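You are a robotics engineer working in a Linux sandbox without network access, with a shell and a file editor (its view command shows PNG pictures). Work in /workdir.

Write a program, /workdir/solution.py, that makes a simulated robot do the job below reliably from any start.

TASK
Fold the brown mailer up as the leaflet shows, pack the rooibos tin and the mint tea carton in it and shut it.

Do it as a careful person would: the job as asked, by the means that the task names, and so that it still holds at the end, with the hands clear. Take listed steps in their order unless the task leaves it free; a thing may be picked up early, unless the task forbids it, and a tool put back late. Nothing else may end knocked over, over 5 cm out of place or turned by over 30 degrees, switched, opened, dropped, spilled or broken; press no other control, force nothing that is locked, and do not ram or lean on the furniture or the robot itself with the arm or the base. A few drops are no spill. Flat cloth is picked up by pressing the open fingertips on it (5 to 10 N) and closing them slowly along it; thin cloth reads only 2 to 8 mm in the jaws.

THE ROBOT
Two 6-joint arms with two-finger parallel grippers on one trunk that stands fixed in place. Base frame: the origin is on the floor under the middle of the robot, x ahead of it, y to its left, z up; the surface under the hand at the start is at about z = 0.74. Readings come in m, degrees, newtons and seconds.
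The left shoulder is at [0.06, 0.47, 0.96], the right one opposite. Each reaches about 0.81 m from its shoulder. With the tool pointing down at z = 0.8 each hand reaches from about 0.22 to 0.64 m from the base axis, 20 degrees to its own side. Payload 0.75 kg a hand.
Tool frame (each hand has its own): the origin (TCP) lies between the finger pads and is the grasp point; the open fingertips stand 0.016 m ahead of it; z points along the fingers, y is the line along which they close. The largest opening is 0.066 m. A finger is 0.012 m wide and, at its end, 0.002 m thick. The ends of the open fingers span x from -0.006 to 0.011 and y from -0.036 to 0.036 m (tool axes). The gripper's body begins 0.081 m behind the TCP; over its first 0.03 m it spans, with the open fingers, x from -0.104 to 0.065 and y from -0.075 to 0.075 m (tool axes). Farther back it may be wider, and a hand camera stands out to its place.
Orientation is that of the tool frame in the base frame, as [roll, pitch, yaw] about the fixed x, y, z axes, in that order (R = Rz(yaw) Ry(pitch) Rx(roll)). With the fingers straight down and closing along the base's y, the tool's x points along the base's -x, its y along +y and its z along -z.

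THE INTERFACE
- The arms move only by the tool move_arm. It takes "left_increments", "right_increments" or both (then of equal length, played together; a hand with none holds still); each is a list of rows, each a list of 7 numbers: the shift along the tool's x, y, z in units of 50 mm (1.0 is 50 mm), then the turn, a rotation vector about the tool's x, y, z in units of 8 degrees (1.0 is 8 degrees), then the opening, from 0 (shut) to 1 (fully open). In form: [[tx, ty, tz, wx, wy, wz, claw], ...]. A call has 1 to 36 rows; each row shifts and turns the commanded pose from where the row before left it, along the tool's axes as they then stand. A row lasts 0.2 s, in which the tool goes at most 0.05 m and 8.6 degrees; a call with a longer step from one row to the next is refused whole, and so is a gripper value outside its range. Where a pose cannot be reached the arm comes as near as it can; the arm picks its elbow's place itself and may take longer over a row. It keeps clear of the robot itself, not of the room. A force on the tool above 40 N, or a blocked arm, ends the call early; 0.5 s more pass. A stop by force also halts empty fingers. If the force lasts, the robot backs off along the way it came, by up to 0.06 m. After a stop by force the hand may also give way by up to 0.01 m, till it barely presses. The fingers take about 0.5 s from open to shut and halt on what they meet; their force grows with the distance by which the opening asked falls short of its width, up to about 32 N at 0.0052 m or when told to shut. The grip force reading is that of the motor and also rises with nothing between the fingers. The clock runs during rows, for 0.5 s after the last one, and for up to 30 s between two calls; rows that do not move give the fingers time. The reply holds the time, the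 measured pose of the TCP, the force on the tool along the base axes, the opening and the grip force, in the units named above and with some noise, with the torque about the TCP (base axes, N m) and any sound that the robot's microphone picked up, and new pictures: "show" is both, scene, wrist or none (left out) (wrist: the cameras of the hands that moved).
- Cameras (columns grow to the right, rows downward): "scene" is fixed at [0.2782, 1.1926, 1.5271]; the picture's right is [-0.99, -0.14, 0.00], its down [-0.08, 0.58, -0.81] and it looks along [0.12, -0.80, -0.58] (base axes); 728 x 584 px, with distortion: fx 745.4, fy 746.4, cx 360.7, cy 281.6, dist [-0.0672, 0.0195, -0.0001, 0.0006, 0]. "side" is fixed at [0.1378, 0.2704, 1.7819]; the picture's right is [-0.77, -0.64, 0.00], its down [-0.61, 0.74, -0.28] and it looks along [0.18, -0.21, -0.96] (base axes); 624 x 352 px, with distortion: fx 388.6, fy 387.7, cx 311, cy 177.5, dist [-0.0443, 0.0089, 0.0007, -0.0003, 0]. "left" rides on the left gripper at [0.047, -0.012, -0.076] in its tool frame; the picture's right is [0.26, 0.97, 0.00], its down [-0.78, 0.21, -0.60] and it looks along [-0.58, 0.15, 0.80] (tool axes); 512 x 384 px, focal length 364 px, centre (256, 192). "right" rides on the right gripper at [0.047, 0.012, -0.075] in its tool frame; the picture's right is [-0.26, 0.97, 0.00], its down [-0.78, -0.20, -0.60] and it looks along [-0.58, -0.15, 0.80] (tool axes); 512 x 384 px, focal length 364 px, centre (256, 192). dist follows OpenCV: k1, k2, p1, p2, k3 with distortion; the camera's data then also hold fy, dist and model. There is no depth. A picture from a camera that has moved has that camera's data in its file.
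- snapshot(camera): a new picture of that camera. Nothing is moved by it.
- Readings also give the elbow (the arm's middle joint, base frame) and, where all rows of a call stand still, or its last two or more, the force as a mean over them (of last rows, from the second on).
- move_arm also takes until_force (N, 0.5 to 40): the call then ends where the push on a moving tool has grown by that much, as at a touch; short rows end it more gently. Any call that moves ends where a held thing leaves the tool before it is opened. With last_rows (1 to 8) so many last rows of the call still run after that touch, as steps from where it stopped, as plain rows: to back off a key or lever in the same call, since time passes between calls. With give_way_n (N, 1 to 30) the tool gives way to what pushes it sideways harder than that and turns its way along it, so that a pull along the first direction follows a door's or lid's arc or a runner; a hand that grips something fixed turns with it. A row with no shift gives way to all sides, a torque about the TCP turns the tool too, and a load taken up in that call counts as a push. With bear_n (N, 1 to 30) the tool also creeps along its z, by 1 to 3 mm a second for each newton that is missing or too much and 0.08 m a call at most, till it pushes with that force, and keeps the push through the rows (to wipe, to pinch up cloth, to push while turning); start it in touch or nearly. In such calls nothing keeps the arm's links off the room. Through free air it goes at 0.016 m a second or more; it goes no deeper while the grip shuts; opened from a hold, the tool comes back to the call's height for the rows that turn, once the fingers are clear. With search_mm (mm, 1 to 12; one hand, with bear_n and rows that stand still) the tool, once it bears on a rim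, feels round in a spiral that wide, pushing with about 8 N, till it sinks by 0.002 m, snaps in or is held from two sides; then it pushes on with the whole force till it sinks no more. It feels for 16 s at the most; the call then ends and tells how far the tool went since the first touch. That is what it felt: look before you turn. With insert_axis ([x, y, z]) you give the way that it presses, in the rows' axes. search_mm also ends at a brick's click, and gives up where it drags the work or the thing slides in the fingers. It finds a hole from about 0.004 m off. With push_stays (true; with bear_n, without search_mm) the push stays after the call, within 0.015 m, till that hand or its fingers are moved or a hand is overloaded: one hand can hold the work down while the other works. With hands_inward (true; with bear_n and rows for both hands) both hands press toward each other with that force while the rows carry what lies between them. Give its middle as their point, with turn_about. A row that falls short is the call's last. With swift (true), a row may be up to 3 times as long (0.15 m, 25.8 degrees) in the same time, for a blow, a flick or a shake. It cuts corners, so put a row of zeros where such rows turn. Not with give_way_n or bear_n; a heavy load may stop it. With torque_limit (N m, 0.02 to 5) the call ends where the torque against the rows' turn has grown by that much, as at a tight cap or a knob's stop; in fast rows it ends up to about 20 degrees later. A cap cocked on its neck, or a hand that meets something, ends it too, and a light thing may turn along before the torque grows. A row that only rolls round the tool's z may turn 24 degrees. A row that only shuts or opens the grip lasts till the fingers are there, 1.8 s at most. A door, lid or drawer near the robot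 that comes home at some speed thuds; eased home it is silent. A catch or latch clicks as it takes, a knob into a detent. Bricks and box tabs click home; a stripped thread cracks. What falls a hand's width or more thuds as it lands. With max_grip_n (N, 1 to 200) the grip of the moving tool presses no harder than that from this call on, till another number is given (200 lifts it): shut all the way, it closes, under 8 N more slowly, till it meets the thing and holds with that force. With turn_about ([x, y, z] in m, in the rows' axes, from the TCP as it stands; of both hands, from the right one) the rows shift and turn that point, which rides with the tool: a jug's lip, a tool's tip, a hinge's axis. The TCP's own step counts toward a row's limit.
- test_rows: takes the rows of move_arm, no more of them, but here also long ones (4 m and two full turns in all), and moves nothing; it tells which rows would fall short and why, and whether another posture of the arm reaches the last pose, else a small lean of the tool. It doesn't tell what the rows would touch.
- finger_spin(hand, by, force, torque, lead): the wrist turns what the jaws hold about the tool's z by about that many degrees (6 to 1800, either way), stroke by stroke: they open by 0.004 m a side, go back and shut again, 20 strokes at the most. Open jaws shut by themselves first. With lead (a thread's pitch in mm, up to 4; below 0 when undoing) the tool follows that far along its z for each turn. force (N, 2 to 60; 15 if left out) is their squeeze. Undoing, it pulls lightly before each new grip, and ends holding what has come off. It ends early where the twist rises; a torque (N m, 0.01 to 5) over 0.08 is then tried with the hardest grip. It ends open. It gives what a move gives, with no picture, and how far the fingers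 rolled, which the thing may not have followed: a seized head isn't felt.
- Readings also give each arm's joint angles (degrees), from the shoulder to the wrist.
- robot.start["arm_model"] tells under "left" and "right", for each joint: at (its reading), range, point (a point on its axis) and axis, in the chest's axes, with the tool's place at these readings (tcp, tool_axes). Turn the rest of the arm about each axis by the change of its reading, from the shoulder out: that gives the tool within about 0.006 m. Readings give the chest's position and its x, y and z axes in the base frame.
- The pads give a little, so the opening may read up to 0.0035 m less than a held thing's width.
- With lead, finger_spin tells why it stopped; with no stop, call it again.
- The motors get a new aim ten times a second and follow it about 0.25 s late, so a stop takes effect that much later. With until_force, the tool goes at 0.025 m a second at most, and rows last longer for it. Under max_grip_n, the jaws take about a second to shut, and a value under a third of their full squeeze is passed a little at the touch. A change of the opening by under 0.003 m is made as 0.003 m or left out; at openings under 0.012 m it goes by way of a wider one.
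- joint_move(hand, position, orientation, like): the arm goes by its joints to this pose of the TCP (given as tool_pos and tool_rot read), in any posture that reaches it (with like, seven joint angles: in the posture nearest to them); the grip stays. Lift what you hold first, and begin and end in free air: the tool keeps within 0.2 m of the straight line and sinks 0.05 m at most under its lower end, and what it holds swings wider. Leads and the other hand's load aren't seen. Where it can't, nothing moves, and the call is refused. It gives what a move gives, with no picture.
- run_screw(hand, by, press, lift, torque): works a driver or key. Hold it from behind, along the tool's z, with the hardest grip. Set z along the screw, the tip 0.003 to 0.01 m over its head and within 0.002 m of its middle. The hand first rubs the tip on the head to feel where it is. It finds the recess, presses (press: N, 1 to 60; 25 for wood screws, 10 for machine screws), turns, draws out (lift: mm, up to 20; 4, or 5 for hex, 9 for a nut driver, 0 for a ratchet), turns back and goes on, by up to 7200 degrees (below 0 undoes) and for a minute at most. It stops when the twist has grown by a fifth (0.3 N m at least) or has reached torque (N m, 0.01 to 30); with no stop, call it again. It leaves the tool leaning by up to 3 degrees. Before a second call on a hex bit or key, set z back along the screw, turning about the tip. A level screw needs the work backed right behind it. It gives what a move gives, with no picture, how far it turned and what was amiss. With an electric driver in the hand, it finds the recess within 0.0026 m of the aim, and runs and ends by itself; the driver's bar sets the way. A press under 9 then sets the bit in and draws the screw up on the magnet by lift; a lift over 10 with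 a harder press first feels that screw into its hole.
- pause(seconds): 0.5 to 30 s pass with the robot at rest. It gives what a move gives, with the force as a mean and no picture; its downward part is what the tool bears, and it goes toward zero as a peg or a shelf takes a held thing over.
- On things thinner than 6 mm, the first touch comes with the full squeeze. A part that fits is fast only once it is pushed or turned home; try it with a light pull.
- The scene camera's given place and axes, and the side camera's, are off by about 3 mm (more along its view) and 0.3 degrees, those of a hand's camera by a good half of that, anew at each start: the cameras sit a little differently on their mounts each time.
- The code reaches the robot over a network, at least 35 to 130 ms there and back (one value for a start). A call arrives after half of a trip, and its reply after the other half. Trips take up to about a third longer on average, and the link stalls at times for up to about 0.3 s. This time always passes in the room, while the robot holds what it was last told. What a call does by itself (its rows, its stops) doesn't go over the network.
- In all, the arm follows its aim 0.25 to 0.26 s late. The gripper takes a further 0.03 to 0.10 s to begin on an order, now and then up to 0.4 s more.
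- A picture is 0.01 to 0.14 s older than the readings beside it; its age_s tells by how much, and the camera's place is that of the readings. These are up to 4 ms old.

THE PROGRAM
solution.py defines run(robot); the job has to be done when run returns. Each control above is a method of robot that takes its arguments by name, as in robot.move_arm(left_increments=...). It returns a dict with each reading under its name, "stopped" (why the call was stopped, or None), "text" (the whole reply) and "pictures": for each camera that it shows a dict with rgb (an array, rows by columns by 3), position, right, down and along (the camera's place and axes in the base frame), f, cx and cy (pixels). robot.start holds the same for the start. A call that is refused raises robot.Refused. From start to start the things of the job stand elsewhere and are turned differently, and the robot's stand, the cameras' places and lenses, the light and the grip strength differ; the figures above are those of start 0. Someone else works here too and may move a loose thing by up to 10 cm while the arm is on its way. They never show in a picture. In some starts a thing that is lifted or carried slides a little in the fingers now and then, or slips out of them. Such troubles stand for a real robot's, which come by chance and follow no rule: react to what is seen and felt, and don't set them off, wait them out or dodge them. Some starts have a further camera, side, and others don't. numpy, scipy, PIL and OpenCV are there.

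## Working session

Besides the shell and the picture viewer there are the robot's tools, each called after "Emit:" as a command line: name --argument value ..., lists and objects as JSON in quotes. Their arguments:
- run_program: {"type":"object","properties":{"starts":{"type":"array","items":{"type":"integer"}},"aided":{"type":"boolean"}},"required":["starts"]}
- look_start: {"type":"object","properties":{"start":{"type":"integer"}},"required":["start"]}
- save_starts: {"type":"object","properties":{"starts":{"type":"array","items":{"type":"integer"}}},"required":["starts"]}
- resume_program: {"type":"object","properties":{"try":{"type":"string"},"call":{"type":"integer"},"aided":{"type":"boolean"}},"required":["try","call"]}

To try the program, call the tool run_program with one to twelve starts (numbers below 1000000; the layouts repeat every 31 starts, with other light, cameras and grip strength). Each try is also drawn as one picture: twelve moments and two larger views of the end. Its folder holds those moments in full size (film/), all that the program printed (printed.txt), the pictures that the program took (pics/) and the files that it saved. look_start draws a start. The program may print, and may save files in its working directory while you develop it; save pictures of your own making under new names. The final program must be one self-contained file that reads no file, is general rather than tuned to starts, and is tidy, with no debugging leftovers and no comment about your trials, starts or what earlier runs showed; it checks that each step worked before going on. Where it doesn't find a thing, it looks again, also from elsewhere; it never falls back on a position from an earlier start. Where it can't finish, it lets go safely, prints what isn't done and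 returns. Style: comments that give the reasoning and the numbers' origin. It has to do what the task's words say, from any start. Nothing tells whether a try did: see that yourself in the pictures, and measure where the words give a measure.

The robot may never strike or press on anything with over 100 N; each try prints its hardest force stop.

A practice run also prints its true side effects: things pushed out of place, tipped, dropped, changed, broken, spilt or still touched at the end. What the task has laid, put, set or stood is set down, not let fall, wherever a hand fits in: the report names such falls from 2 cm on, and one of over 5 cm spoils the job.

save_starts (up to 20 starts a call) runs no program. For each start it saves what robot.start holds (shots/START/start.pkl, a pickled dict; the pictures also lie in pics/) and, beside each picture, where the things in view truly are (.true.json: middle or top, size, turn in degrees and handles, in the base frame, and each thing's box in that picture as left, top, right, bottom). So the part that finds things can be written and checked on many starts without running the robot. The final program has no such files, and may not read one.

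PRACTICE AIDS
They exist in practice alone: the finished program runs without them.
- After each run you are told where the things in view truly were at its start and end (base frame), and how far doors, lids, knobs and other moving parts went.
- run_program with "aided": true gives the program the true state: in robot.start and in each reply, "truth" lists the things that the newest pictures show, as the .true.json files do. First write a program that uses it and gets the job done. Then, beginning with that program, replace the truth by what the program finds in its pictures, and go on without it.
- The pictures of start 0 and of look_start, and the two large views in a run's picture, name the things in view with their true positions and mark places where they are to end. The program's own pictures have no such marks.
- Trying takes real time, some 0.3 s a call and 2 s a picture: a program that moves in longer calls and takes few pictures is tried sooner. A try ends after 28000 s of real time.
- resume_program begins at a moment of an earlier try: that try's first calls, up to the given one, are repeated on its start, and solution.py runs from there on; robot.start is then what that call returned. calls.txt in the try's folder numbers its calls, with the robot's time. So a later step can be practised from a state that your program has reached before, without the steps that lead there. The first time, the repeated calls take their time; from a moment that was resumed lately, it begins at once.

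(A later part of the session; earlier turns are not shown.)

```bash
cd /workdir; cat dev/steps.py
```

```text
def PAD(w=.066,k=1): return np.array([.003,k*w/2,.0164])
def cs(a): return np.cos(np.radians(a)),np.sin(np.radians(a))
def card(**deg): return fold(np.radians([deg.get(n,deg.get(n[:-1],0)) for n in FLAPS]))
def level(az): return np.array([*cs(az),0])
SHOW='both'
class Hand:
    """One arm, spoken to in the box's frame as if it were the left one."""
    def __init__(s,b,h): s.b,s.h,s.a=b,h,b.arm[h]; s.S='L' if h=='left' else 'R'
    def world(s,T): return s.b.W.box()@sided(s.h,T)
    def box(s,T): return sided(s.h,inv(s.b.W.box())@T)
    def vec(s,F): return np.asarray(F,float)*[1,sign(s.h),1]@s.b.W.box()[:3,:3].T
    @property
    def now(s): return s.box(s.a.now)
    @property
    def aim(s): return s.box(s.a.aim)
    def line(s,Ts,w=None,push=None,**kw):
        return s.a.line([s.world(T) for T in (Ts if isinstance(Ts,list) else [Ts])],None if w is None else w/.066,push=None if push is None else s.vec(push),**kw)
    def swing(s,T,w=None,**kw): return s.a.swing(s.world(T),None if w is None else w/.066,**kw)
    def stay(s,n=1,w=None,after=None): return s.a.stay(n,None if w is None else w/.066,after)
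    def run(s,rows,tag='',**kw): return s.b.run(**{s.h:rows},tag=tag,**{'show':SHOW,**kw})
def press(H,T,force=20):
    H.run(H.line(T,push=-force*Z,after=H.line([shifted(T,Z*.006),T],v=.01)),'press')
def let_go(H,*Ts):
    H.run(H.line(list(Ts),after=H.line(H.aim,push=NONE)),'let go')
def pry_pose(edge,out,k,z,gap=.005,lean=8): return at(np.r_[edge,z]+level(out)*gap,tilt(out+180,lean,out-90*k),PAD(.066,k))
def pry(H,edge,out,k,r,top=45,force=7,lean=8,a0=0,lift=1.5):
    o=level(out); T=pry_pose(edge,out,k,0,-.004,lean)
    rows=H.line([pry_pose(edge,out,k,z,.006,lean) for z in (.006,0)],.066,push=[NONE,-4*Z],v=.006)
    H.run(H.stay(2,after=H.line(T,push=-4*Z-o*force,v=.003,after=H.stay(1,after=rows))),'feel')
    d=(apply(H.now,PAD(.066,k))-np.r_[edge,0]); print('    edge at',(d*1e3).round(1)); T=pry_pose(edge,out,k,0,d@o-.001,lean)
    rows=H.line(T,push=-Z-o*force); c0,s0=cs(a0)
    for a in a0+np.r_[1,4,np.arange(9,top-a0+1,6)]:
        c,s=cs(a); rows=H.line(shifted(T,o*r*(c-c0)+Z*r*(s-s0)),push=-force*(o*c+Z*s)+np.interp(a-a0,[0,15],[1.5,lift])*(Z*c-o*s),after=rows)
    H.run(H.stay(10,after=rows),'pry')
    H.run(H.line([shifted(H.aim,o*.012),shifted(H.aim,o*.035)],push=NONE),'free')
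def lid_grip(a,u,y,gam,eps,w,off=0):
    M=card(back=a)['lid']; (cg,sg),(ce,se)=cs(gam),cs(eps); n=M[:3,2]
    return at(apply(M,[.0565+u,y,-THICK/2-off]),frame(-(ce*(cg*M[:3,1]+sg*M[:3,0])+se*n),y=n*ce-se*M[:3,1]),PAD(w,-1))
WATCH=pose([0,.25,.12],tilt(-90,25,-90))
def watch(b,L,R,sigma=None,**deg):
    b.run(left=L.stay(2,after=L.swing(WATCH,.066)),right=R.stay(2,after=R.swing(WATCH,.066)),tag='watch',show='both'); see(b,**deg)
def see(b,loose=.006,**deg):
    b.W.loosen(loose,loose*400); b.W.expect(8,**deg); b.look(SIDES)
    print('    est',' '.join(f'{n}={b.W.angle(n):.0f}' for n in FLAPS if abs(b.W.angle(n))>1.5))
def drag(H,T,to,force=12):
    """Press the card with both open fingertips at T and slide it until the box lies at the pose to."""
    b=H.b; press(H,T,force); A=H.world(T); D=to@inv(b.W.box()); E=D@A; way=unit(E[:3,3]-A[:3,3])
    b.run(**{H.h:H.a.line(E,push=force*(.4*way-Z),v=.012,turn=3)},tag='drag')
    b.W.x[b.W.BOX]=*to[:2,3],np.arctan2(to[1,0],to[0,0])
SWEEP=np.array([(72,-28,20,40),(41,-26,15,40),(43,-3,15,40),(41,13,16,40),(32,27,19,37),(18,37,28,30),(2,40,36,24),(-14,38,37,23)])
def ear_poses(b,wall):
    k=1 if wall=='back' else -1; lean=lambda dy:1/np.tan(np.radians(np.interp(dy,[18,41],[89,b.W.angle(wall)])))
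    return lambda dy,n,z,slope,w=50:at(np.array([k*(56.5+z*lean(dy)-n+w/2),95+dy,z])/1e3,tilt(-90,90-(slope if k>0 else 40),-90),TIP)
def fold_ear(H,wall):
    b=H.b; P=ear_poses(b,wall); dy,n,z,slope=SWEEP[-1]
    H.run(H.line([P(*p) for p in SWEEP[:2]],.05,v=.015),'behind')
    H.run(H.line([P(*p) for p in SWEEP[2:5]],v=.006),'sweep')
    H.run(H.line([P(*p) for p in SWEEP[5:]],v=.006),'sweep')
    rows=None
    for t in np.linspace(1,0,8)[1:]: rows=H.line(P(dy,n*t,z,slope,50*t),.05*t,after=rows)
    H.run(H.stay(15,after=rows),'pinch')
    H.run(H.line([P(10,36,z,slope,60),P(70,36,z+10,slope+8,60)],v=.015,after=H.line(P(dy,36,z,slope,60),.06,v=.002)),'out')
HOLD=at([-.012,.02,.003],tilt(0,0,180),TIP)
def hold(H,T,force=24):
    press(H,T,force)
    for _ in range(2):
        m=H.a.now[:3,0]@H.a.moment; print('    lever',round(m,2))
        if abs(m)<.4: break
        H.b.run(**{H.h:H.a.stay(1,after=H.a.line(H.a.aim@pose(TIP,rv(X,m/.8))@pose(-TIP)))},tag='level')
def up(T,z=.05,y=0,x=0): return shifted(T,np.array([x,y,z]))
ROLL=np.array([(0,20,45,0,-100,0),(15,33,45,0,-100,0),(30,43,45,0,-105,0),(48,52,36,3,-130,0),(68,62,25,9,-160,24),(84,76,20,17,-180,56),(90,95,18,27,-180,56),(91,120,15,35,-180,48),(91,145,10,38,-180,33),(91,165,6,38,-180,19),(91,180,3,38,-180,8.4)])
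def roll_pose(a,psi,lean,pitch,yaw,w,x=.03):
    M=card(outer=a,top=psi/3,inner=psi*2/3)['innerL']; c,s=cs(max(a+psi,65)); off=np.interp(a+psi,[100,185,230],[.0052,.003,.0016])
    p=apply(M,[x,.2286,0])+np.array([0,off*s-.017*c,-off*c-.017*s]); R=rv(X,-lean)@tilt(0,pitch,yaw)
    return at(p,R,PAD(w/1e3,-np.sign(R[1,1])))
ROLL_HOLD=at([-.005,.042,.003],tilt(-90,14,180),TIP)
def leave(H): H.run(H.swing(WATCH,.066,after=H.line([H.aim,up(H.aim,.075),up(H.aim,.1,.1)],push=NONE)),'leave')
def lift(H,z=.02): H.run(H.line([H.aim,up(H.aim,z)],push=NONE),'lift')
def come(H,T,w): H.run(H.line(up(T,.03),after=H.line(up(T,.085),after=H.swing(up(T,.1,.1),w))),'come')
def ears(H):
    b=H.b; P=ear_poses(b,'front'); H.run(H.swing(up(P(*SWEEP[0]),.03),.05),'over'); fold_ear(H,'front')
    P=ear_poses(b,'back'); H.run(H.line([up(P(*SWEEP[0]),.03,.02)]),'over'); fold_ear(H,'back')
    H.run(H.swing(WATCH,.066),'watch')
def bend(a):
    N=.42*np.radians(.45*a)/.084; c,s=cs(a); P=min(12,N*s/max(-c,1e-3))
    return N*np.array([-s,0,c])-P*np.array([c,0,s])
def back_wall(L,R):
    b=L.b; edge=(.186,.1413); T=at([.17,.03,.003],tilt(-90,12,90),TIP)
    b.run(**{L.h:L.swing(pry_pose(edge,90,1,.03),.066),R.h:R.swing(up(T),0)},show='both',tag='over')
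    press(R,T)
    pry(L,edge,90,1,.0543,52)
    Hd=at([-.01,0,.003],tilt(0,0,180),TIP); T=lid_grip(0,.095,.165,0,35,.066,-.008)
    b.run(**{L.h:L.swing(up(T,.08,.03,-.02),after=L.line(up(L.aim,.05,.04,-.04))),R.h:R.swing(up(Hd,.04),.066,after=R.line([R.aim,up(R.aim,.06,.02,-.02)],push=NONE))},tag='turn',show='both')
    see(b,**{'wing'+L.S:28}); press(R,Hd)
    L.run(L.line([T],v=.015),'behind')
    L.run(L.line([lid_grip(0,.09,.125,0,35,.066,-.005),lid_grip(0,.086,.102,0,35,.066,-.005)],v=.008),'under')
    K=np.array([(0,.086,.102,0,35,.066),(15,.084,.087,15,33,.066),(30,.084,.08,22,24,.05),(45,.084,.079,25,14,.03),(60,.084,.079,25,6,.016),(80,.084,.079,25,0,.014)])
    P=lambda a:[np.interp(a,K[:,0],K[:,i]) for i in range(6)]
    for a0,a1 in ((3,30),(33,80)):
        rows=None
        for a in np.arange(a0,a1+1,3): rows=L.line(lid_grip(*P(a)),P(a)[5],after=rows,v=.008,push=card(back=a)['back'][:3,2]*np.interp(a,[0,20,40,80],[0,1.8,1.8,3.5]))
        L.run(rows,f'a{a1}')
    G=lambda a,w=THICK,y=.079:lid_grip(a,.084,y,25+3*max(a-110,0)/36,np.interp(a,[110,130,146],[0,-8,-18]),w)
    L.run(L.line(G(84,.014),push=bend(84)*X),'up'); L.run(L.stay(2,0,after=L.line(G(84),0)),'grasp')
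    L.run(L.line(G(86),push=bend(86)),'down')
    R.run(R.swing(WATCH,after=R.line([R.aim,up(R.aim,.03),up(R.aim,.08,.22,-.01)],push=NONE)),'leave')
    for A in ((90,95,100,105,110),(115,120,125,130),(134,138,142,145,147)):
        L.run(L.line([G(a) for a in A],push=[bend(a) for a in A]),f'a{A[-1]}')
    for _ in range(3): L.run(L.stay(30),'wait')
    A=np.arange(140,89,-10); L.run(L.line([G(a) for a in A],push=[bend(a)*max(.3,(a-88)/58) for a in A]),'back')
    L.run(L.stay(2,.04,after=L.line(L.aim,push=NONE)),'open')
    L.run(L.line(L.aim@pose([0,0,-.08])),'out')
    b.run(**{L.h:L.swing(WATCH,.066),R.h:R.stay(1)},tag='watch',show='both'); see(b,**{'back':85,'wing'+L.S:3,'lid':0})
def front_wall(L,R):
    b=L.b; Hd=at([.034,.042,.003],tilt(0,20,180),TIP); mid=at([-.027,.025,.003],tilt(-90,28,90),[-.003,0,.0164]); edge=(-.119,.04)
    R.run(R.line([up(mid,.06,.03,-.008),up(mid,.02,0,-.008)],.03,after=R.swing(up(mid,.1,.18,-.05))),'over')
    drag(R,up(mid,0,0,-.008),pose([.44,0,TABLE]))
    b.run(**{R.h:R.line([R.aim,up(R.aim,.02)],push=NONE),L.h:L.line(pry_pose(edge,180,1,.05),after=L.swing(up(pry_pose(edge,180,1,.08),0,.12)))},tag='over',show='both'); see(b)
    press(R,mid,20)
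    pry(L,edge,180,1,.0625,52,10.5,lift=4)
    front_wall2(L,R)
def front_wall2(L,R):
    b=L.b; Hd=at([.034,.042,.003],tilt(0,20,180),TIP)
    b.run(**{L.h:L.line(up(L.aim,.04,.1)),R.h:R.line([R.aim,up(R.aim,.03,.01),up(R.aim,.09,.2,-.04)],push=NONE)},tag='aside'); watch(b,L,R,front=15,back=None)
    come(R,Hd,.066); press(R,Hd,20); L.run(L.swing(up(front_pose(12,.066),.06,.04),.012),'over')
    P=front_pose
    def F(a): c,s=cs(a); N=.42*np.radians(max(.45*a,15))/.048; return N*np.array([s,0,c])+np.interp(a,[70,125,150],[0,.7,.5])*N*np.array([c,0,-s])
    L.run(L.line([P(10,.07),P(14,.052),P(28)],v=.012),'under')
    for A in ((36,44,52,60,68,76,84,92),(100,108,116,124),(130,136,142,146,150)): L.run(L.line([P(a) for a in A],push=[F(a) for a in A]),f'a{A[-1]}')
    for _ in range(3): L.run(L.stay(30),'wait')
    A=(140,128,116,104,92,80); L.run(L.line([P(a) for a in A],push=[F(a)*max(0,a-90)/62 for a in A]),'back')
    L.run(L.line([up(L.aim,.02,0,-.015),up(L.aim,.08,.04,-.015)]),'up'); lift(R,.075)
    watch(b,L,R,front=86,back=None)
def against(p,n,R,w):
    """The pose in which the fingertips' end just touches, at p, a face with the normal n."""
    m=n@R; return at(p+n*(.0048*abs(m[0])+(w/2+.0033)*abs(m[1])),R,TIP)
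def front_pose(a,r=.048):
    lean=np.interp(a,[40,110],[0,25]); M=card(front=a)['front']; R=rv(X,-lean)@tilt(0,np.interp(a,[30,90],[35,42]),-lean)
    if a<30: return at(apply(M,[-.0565-r,.07,-THICK/2]),R,[-.0017,0,.0164])
    return against(apply(M,[-.0565-r,.07,-THICK/2]),-M[:3,2],R,.012)
def all_ears(L,R):
    b=L.b; come(R,HOLD,.066); drag(R,HOLD,pose([.41,0,TABLE]),15)
    b.run(**{R.h:R.line([R.aim,up(R.aim,.02)],push=NONE),L.h:L.stay(1)},tag='off',show='both'); see(b); hold(R,HOLD)
    ears(L); leave(R); watch(b,L,R,fearL=98,bearL=98,front=None,back=None); come(L,HOLD,.066); hold(L,HOLD)
    ears(R); b.W.expect(3,fearR=98,bearR=98,back=84)
    lift(L); L.run(L.line(up(ROLL_HOLD,.02),0),'shift'); press(L,ROLL_HOLD,22)
def roll(H):
    b=H.b; edge=(-.012,.2286); H.run(H.swing(pry_pose(edge,90,-1,.03),.066),'over'); see(H.b)
    pry(H,edge,90,-1,.067,57); see(H.b,.002,**{'inner'+H.S:14,'top'+H.S:5})
    T=roll_pose(*ROLL[0]); H.run(H.line([up(T,.004,.025),up(T,0,.008),T],v=.008,after=H.swing(up(T,.05,.04),0)),'under')
    for i,j in ((0,4),(4,6),(6,8),(8,10)):
        rows=None
        for t in np.arange(i,j,.25)+.25:
            k=[np.interp(t,np.arange(len(ROLL)),c) for c in ROLL.T]; rows=H.line(roll_pose(*k),k[5]/1e3 if t!=9.75 else .012,after=rows,v=.008)
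        H.run(rows,f'roll{j}')
    H.run(H.stay(10),'pinch')
EDGE=np.array([.0078,0,.0164])
RAISE=np.array([(0,20,15,50),(15,33,17,50),(30,43,20,52),(48,47,28,60),(68,47,37,70),(88,47,45,78),(91,70,48,80)])
def raise_pose(a,psi,d,lean,x=-.01):
    R=tilt(-90,lean,-90); c,s=cs(max(a+psi,110-lean)); n=np.array([0,s,-c])
    return at(apply(card(outer=a,top=psi/4,inner=psi*3/4)['innerL'],[x,.2286,0])-d/1e3*np.array([0,c,s])+n*(THICK/2+.0048*abs(n@R[:,0])),R,TIP)
def ridge_pose(y,z,lean=80,x=-.01): return at([x,y,z],tilt(-90,lean,-90),EDGE)
def push_pose(psi,r=.048,x=-.01):
    M=card(outer=91,top=60,inner=psi-61)['innerL']
    return against(apply(M,[x,.1681+r,-THICK/2]),-M[:3,2],tilt(90,np.interp(psi,[110,170],[14,27]),180),0)

CAGE=np.array([(134,98,28,14,66),(90,92,26,16,66),(70,78,24,21,66),(64,64,20,27,66),(58,61,17,31,46),(57,46,15,35,46),(69,35,10,38,32),(80,30,6,38,19),(90,29,3,38,9)])
def cage_pose(y,z,lean,pitch,w,x=.03): return at([x,y/1e3,z/1e3],rv(X,-lean)@tilt(0,pitch,180+np.interp(z,[78,98],[0,22])),PAD(w/1e3,1))
def key(K,t): return [np.interp(t,np.arange(len(K)),c) for c in K.T]
def side(H,O):
    b=H.b; edge=(-.012,.2286); H.run(H.swing(pry_pose(edge,90,-1,.03),.066),'over'); see(H.b)
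    pry(H,edge,90,-1,.067,57); see(H.b,.002,**{'inner'+H.S:14,'top'+H.S:5})
    T=roll_pose(*ROLL[0],x=-.005); H.run(H.line([up(T,.004,.025),up(T,0,.008),T],v=.008,after=H.swing(up(T,.05,.04),0)),'under')
    K=lambda t:raise_pose(*key(RAISE,t))
    rows=H.line([roll_pose(*key(ROLL,t),x=-.005) for t in np.arange(0,2,.25)+.25],v=.008)
    H.run(H.line([K(t) for t in np.arange(2,3,.25)+.25],v=.008,after=rows),'raise3')
    for i,j in ((3,5),(5,6)):
        H.run(H.line([K(t) for t in np.arange(i,j,.25)+.25],.062,v=.008),f'raise{j}')
    for y,z,fy,fz in ((.083,.0715,3,6),(.082,.071,6,10),(.080,.070,8,14),(.079,.068,6,18)):
        H.run(H.stay(3,after=H.line(ridge_pose(y,z),push=np.array([0,-fy,-fz]))),f'ridge{fz}')
    H.run(H.stay(15),'wait')
    H.run(H.line([H.aim,up(H.aim,.02,.01),up(H.aim,.035,.05),up(H.aim,.035,.095)],push=NONE,v=.012),'off')
    T=cage_pose(*CAGE[0]); H.run(H.line(T,after=H.swing(up(T,.01,.03),.066),v=.01),'cage')
    for i,j in ((0,3),(3,4),(4,6)):
        rows=None
        for t in np.arange(i,j,.25)+.25: k=key(CAGE,t); rows=H.line(cage_pose(*k),k[4]/1e3,after=rows,v=.008)
        H.run(rows,f'roll{j}')
    H.run(H.line(cage_pose(76,33,6,38,30)),'centre')
    H.run(H.stay(6,0),'pinch'); T=cage_pose(90,33,3,38,9)
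    for f in (0,8,14):
        H.run(H.stay(3,after=H.line(T,push=Z*f)),f'up{f}')
        if H.a.width<.0105: break
    H.run(H.line(T,push=-Z*10),'down')
    O.run(O.line([O.aim,up(O.aim,.02,.005),up(O.aim,.08,.03),up(O.aim,.11,.12)],push=NONE),'leave'); n=0
    for lean in range(-3,-22,-3):
        r=H.run(H.stay(2,after=H.line(cage_pose(90,33,lean,38,9))),f'lean{lean}'); n+=r.get('heard','').count('click')
        if n>=2: break
    H.run(H.stay(2,after=H.line(cage_pose(90,33,lean-9,38,9),turn=3)),'home')
    H.run(H.stay(4,.035,after=H.line(H.aim,push=NONE)),'open')
    H.run(H.line([H.aim@pose([0,0,-.06]),up(H.aim@pose([0,0,-.07]),.03,.06)]),'out')
```

```bash
cd /workdir; cat dev/sight.py
```

```text
from scipy.ndimage import map_coordinates
TABLE=0.74
FLAPS=[n for n in PANELS if n!='base']
def sign(h): return 1 if h=='left' else -1
def nudge(T,x): return T@pose(x[:3],cv2.Rodrigues(np.asarray(x[3:6],float))[0])
def apply(T,P): return np.asarray(P,float)@T[:3,:3].T+T[:3,3]
def inv(T): return pose(-T[:3,:3].T@T[:3,3],T[:3,:3].T)
MOUNT={h:pose([.0471,-.0124*sign(h),-.0752],frame([-.5768,.1528*sign(h),.8025],x=[.256*sign(h),.9667,0])) for h in SIDES}
def lens(pic,Q):
    """Pixels (array indices) of points given in the camera's own frame."""
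    z=np.maximum(Q[...,2],1e-3); x=Q[...,0]/z; y=Q[...,1]/z
    if 'dist' in pic:
        k1,k2,p1,p2,k3=pic['dist']; r=np.minimum(x*x+y*y,2); g=1+k1*r+k2*r*r+k3*r**3
        x,y=x*g+2*p1*x*y+p2*(r+2*x*x),y*g+p1*(r+2*y*y)+2*p2*x*y
    return np.stack([x*pic['f']+pic['cx']-.5,y*pic.get('fy',pic['f'])+pic['cy']-.5],-1)
def sample(img,u): return map_coordinates(img,[u[...,1],u[...,0]],order=1,cval=np.nan)
def fold(angles):
    """Pose of every panel (flat card coordinates in m, z = 0 mid-card) in the box frame."""
    T={'base':pose([0,0,THICK/2],np.eye(3))}
    for n,a in zip(FLAPS,angles):
        parent,p,ax,_=PANELS[n]; p=np.array([*p,0])/1e3; R=cv2.Rodrigues(np.array([*ax,0.])*a)[0]
        T[n]=T[parent]@pose(p-R@p,R)
    return T
def chain_of(n): return [] if n=='base' else [n]+chain_of(PANELS[n][0])
OUTLINE={n:np.c_[np.array(v[3],float)/1e3,np.zeros(len(v[3]))] for n,v in PANELS.items()}
def _edges():
    rows=[]
    inside=lambda n,q:cv2.pointPolygonTest(np.float32(PANELS[n][3]),(float(q[0]),float(q[1])),False)>=0
    for k,n in enumerate(PANELS):
        for hole,poly in [(False,PANELS[n][3])]+([(True,s) for s in SLOTS] if n=='base' else []):
            p=np.array(poly,float); turn=np.sign(cv2.contourArea(np.float32(p),True))*(-1 if hole else 1)
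            for a,c in zip(p,np.roll(p,-1,0)):
                L=np.linalg.norm(c-a)
                if L<3.5: continue
                t=(c-a)/L; out=np.array([t[1],-t[0]])*turn; m=max(1,int(L/4))
                for u in (np.arange(m)+.5)/m:
                    q=a+u*(c-a); nb=[o for o in PANELS if o!=n and inside(o,q+.7*out)]
                    crease=-1 if not nb else FLAPS.index(n if PANELS[n][0]==nb[0] else nb[0]) if (PANELS[n][0]==nb[0] or PANELS[nb[0]][0]==n) else -2
                    if crease>-2: rows.append((k,crease,*q/1e3,0,*t,0,*out,0))
    return np.array(rows)
EDGES=_edges()
MOVES=np.array([[f in chain_of(n) for f in FLAPS] for n in PANELS])
def _halfplanes(n):
    p=cv2.convexHull(np.float32(PANELS[n][3]))[:,0].astype(float)/1e3; t=np.roll(p,-1,0)-p; N=np.c_[t[:,1],-t[:,0]]/np.linalg.norm(t,axis=1)[:,None]
    return N,(N*p).sum(1)
SIDES_OF={n:_halfplanes(n) for n in PANELS}
def first_hit(T,eye,P,skip=None,margin=0.):
    """For rays from eye through P: the nearest panel's index (-1: none) and how far along (1 = at P)."""
    best=np.full(len(P),np.inf); which=np.full(len(P),-1)
    for k,n in enumerate(PANELS):
        I=inv(T[n]); e=apply(I,eye); d=apply(I,P)-e; N,c=SIDES_OF[n]
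        t=(np.sign(e[2])*THICK/2-e[2])/np.where(abs(d[:,2])<1e-9,1e-9,d[:,2])
        ok=(t>0)&(t<best)&(((e[:2]+t[:,None]*d[:,:2])@N.T-c).max(1)<margin)
        if skip is not None: ok&=skip!=k
        best[ok]=t[ok]; which[ok]=k
    return which,best
FINGER=np.array([[(-1.7,33,16.4),(7.8,33,16.4)],[(-1.7,33,16.4),(-18.2,37.5,-30)],[(7.8,36.3,16.4),(17.4,55.6,-30)]])/1e3
class View:
    """One picture, with the joint angles it was taken at and its colours made ready."""
    def __init__(s,name,pic,q=None,width=None):
        s.name,s.pic,s.q,s.width=name,pic,q,width
        L=np.log(cv2.GaussianBlur(pic['rgb'].astype(np.float32),(0,0),0.7)+4)
        s.light=L[...,1]; s.red=L[...,0]-L[...,1]; s.blue=L[...,2]-L[...,1]
        s.soft=cv2.GaussianBlur(np.dstack([s.red,s.blue]),(0,0),1.0)
    def balance(s,table):
        """Labels: +1 card, -1 table, 0 anything else."""
        r,b=s.soft[...,0]-table[0],s.soft[...,1]-table[1]
        s.card=(r>.19)&(r<.6)&(b<-.08)&(b>-.6)&(s.light>np.log(30))
        s.green=(abs(r)<.085)&(abs(b)<.07)&(s.light>np.log(40))
        s.label=s.card.astype(np.float32)-s.green
    def table_tint(s):
        m=(s.soft[...,0]<-.02)&(s.soft[...,0]>-.32)&(s.soft[...,0]+s.soft[...,1]<-.18)&(s.soft[...,0]+s.soft[...,1]>-.4)&(s.light>np.log(70))
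        return np.median(s.soft[m],0) if m.mean()>.03 else None
class World:
    CAM={'left':slice(6,12),'right':slice(18,24),'scene':slice(24,30),'side':slice(30,36)}
    OFF={'left':slice(0,6),'right':slice(12,18)}
    BOX=slice(36,39); HINGE=slice(39,55); N=55
    def __init__(s,chains):
        s.chain=chains; s.x=np.zeros(s.N); s.tint={}
        arm=list(np.radians([1.5,1.5,1.5,3,3,3]))+[.0012,.0012,.002]+[.003]*3; fixed=[.003,.003,.006]+[.006]*3
        s.P=np.diag(np.array(arm*2+fixed*2+[.1,.1,.5]+[1e-4]*16)**2)
    def box(s,x=None):
        x=(s.x if x is None else x)[s.BOX]; return pose([x[0],x[1],TABLE],rv([0,0,1],np.degrees(x[2])))
    def panels(s,x=None):
        x=s.x if x is None else x; B=s.box(x); return {n:B@T for n,T in fold(x[s.HINGE]).items()}
    def angle(s,n): return np.degrees(s.x[s.HINGE][FLAPS.index(n)])
    def reset(s,i,sigma,value=None):
        if value is not None: s.x[i]=value
        s.P[i,:]=0; s.P[:,i]=0; s.P[i,i]=sigma**2
    def expect(s,sigma=10,**deg):
        for n,a in deg.items(): s.reset(39+FLAPS.index(n),np.radians(sigma),None if a is None else np.radians(a))
    def loosen(s,m=.005,deg=2):
        i=np.arange(36,39); s.P[i,i]+=np.array([m,m,np.radians(deg)])**2
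    def view(s,name,pic,q=None,width=None):
        v=View(name,pic,q,width)
        if name not in s.tint:
            t=v.table_tint()
            if t is not None: s.tint[name]=t
        v.balance(s.tint.get(name,(-.14,-.12))); return v
    def camera(s,v,x=None):
        x=s.x if x is None else x
        if v.name in SIDES: T=s.chain[v.name].fk(v.q+x[s.OFF[v.name]])@MOUNT[v.name]
        else: T=pose(v.pic['position'],frame(v.pic['along'],x=v.pic['right']))
        return nudge(T,x[s.CAM[v.name]])
    def hand_mask(s,v,scale=1,grow=8):
        """Where the camera's own fingers are in its picture."""
        H,W=v.light.shape; m=np.zeros((H//scale,W//scale),np.uint8)
        if v.name in SIDES:
            I=inv(nudge(MOUNT[v.name],s.x[s.CAM[v.name]])); p=np.vstack([FINGER.reshape(-1,3),[[.023,.038,-.055],[-.027,.04,-.055],[.023,.066,-.055]]])
            for k in (1,-1):
                u=lens(v.pic,apply(I,(p-[0,.033-v.width/2,0])*[1,k,1])); u=cv2.convexHull(np.int32(u/scale))
                cv2.fillPoly(m,[u],1); cv2.polylines(m,[u],True,1,max(1,2*grow//scale))
        return m>0
    def silhouette(s,v,x,scale):
        H,W=v.light.shape; m=np.zeros((H//scale,W//scale),np.uint8); I=inv(s.camera(v,x))
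        for n,T in s.panels(x).items():
            Q=apply(I@T,OUTLINE[n])
            if Q[:,2].max()>.02:
                Q[:,2]=np.maximum(Q[:,2],.02); cv2.fillPoly(m,[np.int32(((lens(v.pic,Q)+.5)/scale-.5)*8)],1,8,3)
        return m
    def coarse(s,views,rounds=8,n=100,scale=4):
        """Cross-entropy search within the present uncertainty for the best cover of the card-coloured pixels."""
        labels=[cv2.resize(v.label,None,fx=1/scale,fy=1/scale,interpolation=cv2.INTER_AREA)*~s.hand_mask(v,scale) for v in views]
        L=np.linalg.cholesky(s.P+1e-14*np.eye(s.N)); rng=np.random.default_rng(0)
        J=np.vstack([s.jacobian(v,s.x,*s.edges(v,s.x,False)[:4]) for v in views])@L
        _,sv,V=np.linalg.svd(J/np.sqrt(max(len(J),1)),full_matrices=False); V=V[sv>1.5]
        if not len(V): return s.x.copy()
        A=L@V.T; score=lambda y:sum((s.silhouette(v,s.x+A@y,scale)*l).sum() for v,l in zip(views,labels))-8*y@y
        mean=np.zeros(len(V)); C=np.eye(len(V))*1.5; best=(score(mean),mean)
        for _ in range(rounds):
            Y=rng.multivariate_normal(mean,C,n); f=np.array([score(y) for y in Y]); top=Y[np.argsort(-f)[:n//8]]
            if f.max()>best[0]: best=(f.max(),top[0])
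            C=.35*C+.65*(top-top.mean(0)).T@(top-top.mean(0))/len(top)+.3*np.outer(top.mean(0)-mean,top.mean(0)-mean); mean=top.mean(0)
        return s.x+A@(mean if score(mean)>best[0] else best[1])
    def edges(s,v,x,hide=True):
        """The card's edges that the view should show: points, panel, pixel and outward normal in the picture."""
        C=s.camera(v,x); I=inv(C); T=s.panels(x); eye=C[:3,3]; M=np.array(list(T.values()))
        k=EDGES[:,0].astype(int); crease=EDGES[:,1].astype(int); R=M[k,:3,:3]
        P,t,o=(np.einsum('nij,nj->ni',R,EDGES[:,i:i+3]) for i in (2,5,8)); P+=M[k,:3,3]
        ray=eye-P; ray/=np.linalg.norm(ray,axis=1)[:,None]; facing=(R[:,:,2]*ray).sum(1); P+=R[:,:,2]*(np.sign(facing)*THICK/2)[:,None]
        Q=apply(I,P); u=lens(v.pic,Q); H,W=v.light.shape
        ok=(Q[:,2]>.03)&(u>4).all(1)&(u<[W-5,H-5]).all(1)&(abs(facing)>.17)&((crease<0)|(abs(x[s.HINGE][crease])>.6))
        ok[ok]&=~s.hand_mask(v)[u[ok,1].astype(int),u[ok,0].astype(int)]
        if hide: ok[ok]&=first_hit(T,eye,P[ok],k[ok],-.0005)[1]>1-.004/Q[ok,2]
        P,k,u,t,o=P[ok],k[ok],u[ok],t[ok],o[ok]
        dt=lens(v.pic,apply(I,P+t*1e-4))-u; n=np.c_[dt[:,1],-dt[:,0]]/(np.linalg.norm(dt,axis=1)[:,None]+1e-12)
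        n*=np.sign(((lens(v.pic,apply(I,P+o*1e-4))-u)*n).sum(1))[:,None]
        return P,k,u,n,crease[ok]
    def jacobian(s,v,x,P,k,u,n):
        """How far each edge point moves along its normal (pixels) for a change of each unknown."""
        C=s.camera(v,x); Q=apply(inv(C),P); J=np.zeros((len(P),s.N))
        g=np.stack([((lens(v.pic,Q+e*1e-6)-u)*n).sum(1)/1e-6 for e in np.eye(3)],1)@C[:3,:3].T
        turn=lambda axis,point:(np.cross(axis,P-point)*g).sum(1)
        J[:,s.CAM[v.name]]=-np.c_[g@C[:3,:3],np.stack([turn(a,C[:3,3]) for a in C[:3,:3].T],1)]
        if v.name in SIDES:
            _,A,O=s.chain[v.name].fk(v.q+x[s.OFF[v.name]],True); J[:,s.OFF[v.name]]=-np.stack([turn(a,o) for a,o in zip(A[3:].T,O)],1)
        J[:,s.BOX]=np.c_[g[:,:2],turn([0,0,1],s.box(x)[:3,3])]; T=s.panels(x)
        for i,f in enumerate(FLAPS):
            _,p,ax,_=PANELS[f]; J[:,39+i]=turn(T[f][:3,:3]@[*ax,0],apply(T[f],[p[0]/1e3,p[1]/1e3,0]))*MOVES[k,i]
        return J
    def search(s,v,u,n,reach):
        """Offset along each normal to the place where an even card face ends, and whether one was found."""
        d=np.arange(-reach-4,reach+2.1,.5); q=u[:,None]+d[None,:,None]*n[:,None]; t=np.c_[n[:,1],-n[:,0]][:,None]
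        line=lambda img:(sample(img,q-1.5*t)+sample(img,q)+sample(img,q+1.5*t))/3
        L,R,card=line(v.light),line(v.red),line(v.card.astype(np.float32)); i=np.arange(8,len(d)-4); d=d[i]
        g=(abs(L[:,i-2]-L[:,i+2])+2*np.maximum(R[:,i-2]-R[:,i+2],0))*card[:,i-6]*np.exp(-(abs(L[:,i-8]-L[:,i-4])/.12)**2)
        step=np.nan_to_num(np.hypot(L[:,i-1]-L[:,i+1],R[:,i-1]-R[:,i+1])); g=np.nan_to_num(g)
        peak=np.zeros_like(g,bool); peak[:,1:-1]=(step[:,1:-1]>=step[:,:-2])&(step[:,1:-1]>step[:,2:])
        j=(np.minimum(g,.4)*peak*np.exp(-.5*(d/reach)**2)).argmax(1); r=np.arange(len(j)); ok=peak[r,j]&(g[r,j]>.09); j=np.clip(j,1,len(d)-2)
        a,b,c=step[r,j-1],step[r,j],step[r,j+1]
        return d[j]+.25*np.clip((a-c)/(a-2*b+c-1e-9),-2,2),ok
    def update(s,views,x=None,reaches=(12,7,4,3)):
        """Iterated Kalman update from the edges. Each picture gets its own small pose error, so none is trusted too far."""
        x=(s.x if x is None else x).copy(); m=len(views); N=s.N+6*m; z=np.r_[x,np.zeros(6*m)]; z0=np.r_[s.x,np.zeros(6*m)]
        I0=np.zeros((N,N)); I0[:s.N,:s.N]=np.linalg.inv(s.P); I0[s.N:,s.N:]=np.diag(np.tile([.0004]*3+[.0012]*3,m)**-2.)
        for reach in reaches:
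            Js,es,info=[],[],[]
            for i,v in enumerate(views):
                P,k,u,n,_=s.edges(v,z[:s.N]); J=np.zeros((len(P),N)); J[:,:s.N]=s.jacobian(v,z[:s.N],P,k,u,n); J[:,s.N+6*i:s.N+6*i+6]=J[:,s.CAM[v.name]]
                own=J[:,s.N:]@z[s.N:]; e,ok=s.search(v,u+n*own[:,None],n,reach); Js.append(J[ok]); es.append(e[ok]); info.append((k,ok))
            J,e=np.vstack(Js),np.concatenate(es); dz=np.zeros(N); tol=reach/3.5
            for _ in range(10):
                w=1/(1+((e-J@dz)/tol)**2)**2/max(tol,1.2)**2; A=I0+J.T@(J*w[:,None]); dz=np.linalg.solve(A,J.T@(w*e)-I0@(z-z0))
            z+=dz
        good=abs(e-J@dz)<1.3; k=np.concatenate([k for k,_ in info]); hit=np.concatenate([k[ok] for k,ok in info])[good]
        s.seen={n:((hit==i).sum(),(k==i).sum()) for i,n in enumerate(PANELS)}
        return z[:s.N],np.linalg.inv(A)[:s.N,:s.N],len(hit),len(k)
    def look(s,views,wide=False):
        fits=[s.update(views)]
        if wide or fits[0][2]<.7*fits[0][3]: fits.append(s.update(views,s.coarse(views)))
        x,P,good,total=max(fits,key=lambda f:f[2])
        if good>=max(20,.4*total): s.x,s.P=x,P
        return good,total
    def mount_from_fingers(s,v):
        """The open fingers' edges are fixed to the tool, so they show how the camera sits on it."""
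        S=np.concatenate([FINGER+[0,v.width/2-.033,0],(FINGER+[0,v.width/2-.033,0])*[1,-1,1]]); i=s.CAM[v.name]; grey=np.exp(v.light)
        P=(S[:,None,0]+np.linspace(.15,.8,8)[None,:,None]*(S[:,None,1]-S[:,None,0])).reshape(-1,3); t=np.repeat(S[:,1]-S[:,0],8,0)
        mid=np.repeat([[.001,.041,-.005],[.001,-.041,-.005]],24,0)
        pix=lambda m,P:lens(v.pic,apply(inv(nudge(MOUNT[v.name],m)),P))
        m=s.x[i].copy()
        for reach in (14,5):
            u=pix(m,P); dt=pix(m,P+t*1e-3)-u; n=np.c_[dt[:,1],-dt[:,0]]/np.linalg.norm(dt,axis=1)[:,None]; n*=np.sign(((u-pix(m,mid))*n).sum(1))[:,None]
            d=np.arange(-reach,reach,.25); q=u[:,None]+d[None,:,None]*n[:,None]
            g=np.nan_to_num(sample(grey,q+.7*n[:,None])-sample(grey,q-.7*n[:,None]))*(sample(grey,q-3*n[:,None])<90); ok=g.max(1)>8; e=d[g.argmax(1)][ok]
            J=np.zeros((ok.sum(),s.N)); J[:,i]=np.stack([((pix(m+1e-6*a,P)-u)*n).sum(1)/1e-6 for a in np.eye(6)],1)[ok]
            e=e+J[:,i]@(m-s.x[i]); w=np.ones(len(e))
            for _ in range(6):
                C=np.linalg.inv(np.linalg.inv(s.P)+J.T@(J*w[:,None])/2**2); dx=C@(J.T@(w*e))/2**2; w=1/(1+((e-J@dx)/1.5)**2)**2
            m=s.x[i]+dx[i]
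        s.x,s.P=s.x+dx,C
    def plan_view(s,v,z,res):
        X,Y=np.meshgrid(np.arange(-.15,.95,res),np.arange(-.75,.75,res),indexing='ij'); Q=apply(inv(s.camera(v)),np.stack([X,Y,X*0+z],-1))
        u=lens(v.pic,Q).astype(np.float32); u[Q[...,2]<.03]=-9
        return cv2.remap(v.label*~s.hand_mask(v),u[...,0],u[...,1],cv2.INTER_LINEAR)
    def find_blank(s,views,res=.005):
        """Search the whole table for the flat blank; returns the share of its area that fits."""
        L=sum(s.plan_view(v,TABLE+THICK,res) for v in views).clip(-1,1).astype(np.float32); best=(-1,)
        for yaw in np.arange(-75,76,3):
            m=np.zeros((131,131),np.uint8)
            for p in OUTLINE.values(): cv2.fillPoly(m,[np.int32((p@rv([0,0,1],yaw).T/res+65)[:,1::-1]*8)],1,8,3)
            t=2.*m-cv2.dilate(m,np.ones((13,13),np.uint8)); _,f,_,(j,i)=cv2.minMaxLoc(cv2.matchTemplate(L,np.float32(t),cv2.TM_CCORR))
            best=max(best,(f/abs(t).sum(),-.15+(i+65)*res,-.75+(j+65)*res,np.radians(yaw)))
        for i,a,sg in zip(range(36,39),best[1:],(.015,.015,.06)): s.reset(i,sg,a)
        return best[0]
```

```bash
cd /workdir; cat tools/clr.py tools/env.py tools/mk.py tools/dry.py tools/pics.py tools/o.sh tools/geo.py; cat tmp/c5.py
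```

```text
# exec after env.py: clearance of a hand (box frame poses) against card, table, stand, other hand; simple renderer
from scipy.spatial import ConvexHull
def _bx(x,y,z): return np.array([(a,b,c) for a in x for b in y for c in z],float)
def hand_parts(w):
    w=w*500; P={}
    for n,k in (('f+',1),('f-',-1)):
        P[n]=np.vstack([_bx((-1.7,7.8),(w,w+3.3),(16.4,)),_bx((-18.2,17.4),(w+4.5,w+22.6),(-30,)),_bx((-26,24),(w+5,w+32),(-55,-70))])*[1,k,1]
    P['rail']=_bx((-35,27),(-77,77),(-112,-70)); P['motor']=_bx((-35,25),(-25,25),(-215,-112)); P['dummy']=_bx((-112,-35),(-22,22),(-150,-93)); P['cam']=_bx((27,63),(-32,32),(-97,-72))
    return {n:p/1e3 for n,p in P.items()}
_HC={}
def hand_geo(w):
    k=round(w*1e3)
    if k not in _HC:
        G={}
        for n,p in hand_parts(k/1e3).items():
            H=ConvexHull(p); E={tuple(sorted((s[i],s[i-1]))) for s in H.simplices for i in range(3)}
            pts=np.vstack([np.linspace(p[a],p[b],int(np.linalg.norm(p[a]-p[b])/(.003 if n[0]=='f' else .008))+2) for a,b in E])
            G[n]=(p,np.unique(H.equations.round(6),axis=0),pts,H)
        _HC[k]=G
    return _HC[k]
_PP={n:np.vstack([np.linspace(a,b,int(np.linalg.norm(a-b)/.002)+2) for a,b in zip(p,np.roll(p,-1,0))]) for n,p in OUTLINE.items()}
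def state(**deg):
    d=dict(deg)
    for k in list(d):
        if k not in FLAPS:
            for s in 'LR': d.setdefault(k+s,d[k])
    return fold(np.radians([d.get(n,0) for n in FLAPS]))
CH={h:Chain(start(23)['arm_model'][h]) for h in SIDES}
def clear(h,T,w,S,B,oth=None):
    """dict (part,thing)->mm"""
    G=hand_geo(w); out={}; I=inv(T)
    for n,(p,eq,pts,_) in G.items():
        Q=apply(T,pts); out[n,'table']=Q[:,2].min(); A=apply(B,Q)
        out[n,'stand']=np.maximum(A[:,0]-.178,np.maximum(A[:,2]-.833,.783-A[:,2])).min()
        for m,M in S.items():
            q=apply(inv(M),Q); N,c=SIDES_OF[m]; d1=np.hypot(np.maximum((q[:,:2]@N.T-c).max(1),0),np.maximum(abs(q[:,2])-THICK/2,0)).min()
            e=apply(I@M,_PP[m]); d2=(e@eq[:,:3].T+eq[:,3]).max(1).min()-THICK/2
            ins=(q[:,:2]@N.T-c).max(1)<0
            if d1<.002 and ins.any() and q[ins,2].min()<0<q[ins,2].max(): d1=-min(-q[ins,2].min(),q[ins,2].max())-THICK/2
            out[n,m]=min(d1,d2) if d2<.002 else d1
        if oth is not None:
            J=inv(oth[0]); q=apply(J,Q); out[n,'other']=min((q@e2[:,:3].T+e2[:,3]).max(1).min() for _,e2,_,_ in hand_geo(oth[1]).values())
    return {k:v*1e3 for k,v in out.items()}
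def reach(h,T,B):
    q=CH[h].posture(B@T); ok=gap(CH[h].fk(q),B@T)[0]<1e-4
    return (CH[h].room(q) if ok else -99),np.degrees(q).round()
def report(h,T,w,S,B,oth=None,n=5,tag=''):
    c=clear(h,T,w,S,B,oth); r,q=reach(h,T,B)
    print(tag,f'room {r:.0f} q',q.astype(int),' '.join(f'{a}/{m}:{v:.0f}' for (a,m),v in sorted(c.items(),key=lambda t:t[1])[:n]))
def render(S,hands,az=-150,el=30,size=420,span=.5,centre=(0,0,.07),B=None):
    f=-np.array([np.cos(np.radians(el))*np.cos(np.radians(az)),np.cos(np.radians(el))*np.sin(np.radians(az)),np.sin(np.radians(el))]); r=unit(np.cross(f,Z)); d=np.cross(f,r)
    im=np.full((size,size,3),(150,180,150),np.uint8); zb=np.full((size,size),9.); yy,xx=np.mgrid[:size,:size]
    def poly(P,col,edge=True):
        Q=(P-centre)@np.array([r,d,f]).T; u=Q[:,:2]/span*size+size/2; n=np.cross(Q[1]-Q[0],Q[-1]-Q[0]) if len(P)==3 else np.linalg.svd(Q-Q.mean(0))[2][2]; n=unit(n)
        if abs(n[2])<1e-3: return
        m=np.zeros((size,size),np.uint8); cv2.fillPoly(m,[np.int32(u*8)],1,8,3)
        if edge: cv2.polylines(m,[np.int32(u*8)],True,2,1,8,3)
        z=Q[0,2]-(n[0]*((xx-size/2)*span/size-Q[0,0])+n[1]*((yy-size/2)*span/size-Q[0,1]))/n[2]; z=z.clip(Q[:,2].min(),Q[:,2].max()); k=(m>0)&(z<zb+1e-4)
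        im[k]=np.array(col)*(.45+.55*abs(n@unit([.4,-.5,-.75]))); im[k&(m==2)]=(20,30,50); zb[k]=z[k]
    for n,M in S.items(): poly(apply(M,OUTLINE[n]),(110,170,230))
    if B is not None: poly(apply(inv(B),np.array([(.178,-.5,.833),(.178,.5,.833),(0,.5,.833),(0,-.5,.833)])),(90,90,90))
    for (T,w),col in zip(hands,((230,140,120),(120,140,240),(120,240,140))):
        for p,_,_,H in hand_geo(w).values():
            for s in H.simplices: poly(apply(T,p[s]),col,False)
    return im
def sheet(ims,path='/workdir/tmp/v.png',cols=3):
    ims=list(ims)+[ims[0]*0]*(-len(ims)%cols); cv2.imwrite(path,np.vstack([np.hstack(ims[i:i+cols]) for i in range(0,len(ims),cols)]))
import sys; sys.path.insert(0,'/workdir/tools')
STATE=None
for f in ('base','kin','card','sight','ctl','devrun'): exec(open(f'/workdir/dev/{f}.py').read())
from geo import project,rect,truth,start; from mont import mont; from plot import plot
import glob
def load(run): return pickle.load(open(glob.glob(f'/workdir/runs/{run}*')[0]+'/log.pkl','rb'))
def views_of(W,r,names=None):
    return [W.view(n,p,*((W.chain[n].ik(read_pose(r,n),read_q(r,n)),r[n+'_gripper_width']) if n in SIDES else ())) for n,p in r['pictures'].items() if names is None or n in names]
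def overlay(W,v,zoom=1.5,x=None,gamma=.8):
    im=cv2.resize((255*(v.pic['rgb'][...,::-1]/255.)**gamma).astype(np.uint8),None,fx=zoom,fy=zoom,interpolation=cv2.INTER_CUBIC)
    P,k,u,n,c=W.edges(v,W.x if x is None else x); e,ok=W.search(v,u,n,3)
    for p,g in zip(u,ok&(abs(e)<1.3)): cv2.circle(im,tuple(np.int32(((p+.5)*zoom-.5)*8)),8,(0,255,0) if g else (0,0,255),-1,cv2.LINE_AA,3)
    return im
def world_at(l,st):
    W=World({h:Chain(start(st%31)['arm_model'][h]) for h in SIDES}); W.__dict__.update(pickle.loads(l['state'])['w']); return W
def true_state(r,prev=None):
    """box pose (x,y,yaw rad) fitted to all pivots and middles, and hinge angles"""
    from scipy.optimize import least_squares
    A=dict(prev or {}); A.update(true_angles(r)); t={x['name']:x for x in r['truth']}; S=fold(np.radians([A.get(f,0) for f in FLAPS])); P=[];Q=[]
    for x in r['truth']:
        n=TRUE.get(x['name'][13:])
        if n and 'pivot' in x and PANELS[n][0]=='base': P.append([PANELS[n][1][0]/1e3,PANELS[n][1][1]/1e3]); Q.append(x['pivot'][:2])
        if n and n.startswith('inner') : P.append(apply(S[n],[0,.199*(1 if n[-1]=='L' else -1),0])[:2]); Q.append(x['centre'][:2])
    m=t.get('brown mailer')
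    if m is None: return None,A
    P.append([0,0]); Q.append(m['centre'][:2]); P,Q=np.array(P),np.array(Q)
    f=lambda x:np.r_[(P@rv(Z,np.degrees(x[2]))[:2,:2].T+x[:2]-Q).ravel(),.06*(x[2]-np.radians(m['yaw']+90))]
    return least_squares(f,[*m['centre'][:2],np.radians(m['yaw']+90)]).x,A
# usage: mk.py script[,script..] [try call]  -> solution.py (dev build, optional embedded state for resume)
import sys,pickle,glob
import numpy as np
src=''.join(open(f'/workdir/dev/{f}.py').read()+'\n' for f in ('base','kin','card','sight','ctl','devrun'))
st=None; arm=None
if len(sys.argv)>2:
    R=glob.glob(f'/workdir/runs/{sys.argv[2]}*')[0]
    L=pickle.load(open(R+'/log.pkl','rb')); st=[l for l in L if l.get('n')==int(sys.argv[3])][-1]['state']
    arm=pickle.load(open(f"/workdir/shots/{int(R.split('start')[1].split('_')[0])%31}/start.pkl",'rb'))['arm_model']
open('/workdir/solution.py','w').write(src+f'STATE={st!r}\nARM={arm!r}\n'+''.join(open(f'/workdir/dev/{f}.py').read()+'\n' for f in sys.argv[1].split(',')))
# dry run of solution.py against a perfect fake robot: catches reach / clearance / syntax errors. usage: dry.py try call
import sys,pickle,glob,numpy as np,os
os.chdir('/workdir/tmp'); G={}; exec(open('/workdir/solution.py').read(),G)
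L=pickle.load(open(glob.glob(f'/workdir/runs/{sys.argv[1]}*')[0]+'/log.pkl','rb')); r0=[l for l in L if l.get('n')==int(sys.argv[2])][-1]['r']
Bot=G['Bot']
def run(s,left=None,right=None,tag='',**kw):
    plans={h:list(p) for h,p in (('left',left),('right',right)) if p}; n=max(map(len,plans.values())); s.check(plans,n,tag)
    for h,p in plans.items():
        a=s.arm[h]; Q=np.degrees([x[0] for x in p]); jump=np.abs(np.diff(np.vstack([np.degrees(a.q),Q]),axis=0)).max(); a.poses(p); a.qm=a.q.copy(); a.width=max(a.grip*.066,.002)
        print(tag,h[0],len(p),'rows q',Q[-1].round().astype(int),'min|q5| %.0f jump %.0f'%(np.abs(Q[:,4]).min(),jump))
    return s.r
Bot.run=run; Bot.look=lambda s,*a,**k:None; Bot.note=lambda s:None; Bot.settle=lambda s,*a,**k:None
class R: start=r0
G['job'](Bot(R))
# usage: pics.py n:cam[,n:cam...] [cols] [zoom]  -> tmp/v.png from the latest run's log (cam l,r,s; s is cropped round the box)
import sys,pickle,glob,cv2,numpy as np
R=sorted(glob.glob('/workdir/runs/*/log.pkl'),key=lambda p:__import__('os').path.getmtime(p))[-1] if len(sys.argv)<5 else glob.glob(f'/workdir/runs/{sys.argv[4]}*/log.pkl')[0]
L={l['n']:l for l in pickle.load(open(R,'rb'))}; ims=[]; cols=int(sys.argv[2]) if len(sys.argv)>2 else 3; z=float(sys.argv[3]) if len(sys.argv)>3 else .8
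for it in sys.argv[1].split(','):
    n,c=it.split(':'); l=L[int(n)]; p=l['r']['pictures'][dict(l='left',r='right',s='scene',d='side')[c]]; im=p['rgb'][...,::-1]
    if c in 'sd':
        x=pickle.loads(l['state'])['w']['x']; d=np.array([x[36]+.02,x[37],.8])-p['position']; u=np.array([d@p['right'],d@p['down']])/(d@p['along'])*p['f']+[p['cx'],p['cy']]
        im=cv2.getRectSubPix(np.ascontiguousarray(im),(256,192),(float(u[0]),float(u[1])))
    im=cv2.resize((255*(im/255.)**.75).astype(np.uint8),(int(512*z),int(384*z)),interpolation=cv2.INTER_CUBIC); cv2.putText(im,f"{it} {l['tag']}",(4,14),0,.5,(0,255,255),1); ims.append(im)
ims+=[ims[0]*0]*(-len(ims)%cols); cv2.imwrite('/workdir/tmp/v.png',np.vstack([np.hstack(ims[i:i+cols]) for i in range(0,len(ims),cols)]))
R=$(sh /workdir/tools/last.sh); echo $R; awk '{i=index($0,"| T "); if(i>0){h=substr($0,1,i); n=split(substr($0,i+4),a," "); o=""; p=a[1]" "a[2]" "a[3]; if(p!=pp)o=" T "p; pp=p; for(k=4;k<=n;k++){split(a[k],kv,"="); d=kv[2]-L[kv[1]]; if(d>1.5||d<-1.5||kv[2]==""){o=o" "a[k]; L[kv[1]]=kv[2]}} print h o} else print}' $R/out.txt | cut -c1-${2:-200} | tail -n ${1:-80}
import json,glob,pickle,numpy as np,cv2
def truth(i):
    T={}
    for f in glob.glob(f'/workdir/shots/{i}/pics/*.true.json'):
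        for t in json.load(open(f))['things']: T[t['name']]=t
    return T
def start(i): return pickle.load(open(f'/workdir/shots/{i}/start.pkl','rb'))
def project(c,P):
    P=np.asarray(P,float); Q=(P-np.array(c['position']))@np.array([c['right'],c['down'],c['along']]).T
    x=Q[...,0]/Q[...,2]; y=Q[...,1]/Q[...,2]
    if 'dist' in c:
        k1,k2,p1,p2,k3=c['dist']; r=np.minimum(x*x+y*y,2); g=1+k1*r+k2*r*r+k3*r**3
        x,y=x*g+2*p1*x*y+p2*(r+2*x*x),y*g+p1*(r+2*y*y)+2*p2*x*y
    u=np.stack([x*c['f']+c['cx'],y*c.get('fy',c['f'])+c['cy']],-1)
    u[Q[...,2]<=0]=-1e4
    return u
def rect(c,x0,x1,y0,y1,res,z=0.743,pose=(0,0,0)):
    X,Y=np.meshgrid(np.arange(x1,x0,-res),np.arange(y1,y0,-res),indexing='ij')
    a=pose[2]
    P=np.stack([pose[0]+X*np.cos(a)-Y*np.sin(a),pose[1]+X*np.sin(a)+Y*np.cos(a),X*0+z],-1)
    u=project(c,P).astype(np.float32)-0.5
    return cv2.remap(c['rgb'][...,::-1].copy(),u[...,0],u[...,1],cv2.INTER_CUBIC)
exec(open('/workdir/tools/env.py').read()); exec(open('/workdir/tools/clr.py').read()); exec(open('/workdir/dev/steps.py').read())
B=pose([.44,0,TABLE]); ims=[]; S=state(back=88)
for py,x,y,lean,w in ((.04,-.03,.03,28,.03),(.045,-.03,.025,28,.03),(.04,-.03,.02,30,.03),(.045,-.03,.03,25,.03)):
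    T=pry_pose((-.119,py),180,1,0); H0=mirror(at([x,y,.003],tilt(-90,lean,90),[-.003,0,.0164]))
    print(py,x,y,lean,[sorted((round(v),a) for (a,m),v in clear('right',H0,w,S,B,(shifted(T,np.array(d)),.066)).items() if m=='other')[:2] for d in ((0,0,0),(.003,0,.016),(.008,0,.03),(.018,0,.044))],[round(spacing(shifted(T,np.array(d)),.066,H0,w)*1e3) for d in ((0,0,0),(.003,0,.016),(.008,0,.03),(.018,0,.044))])
```

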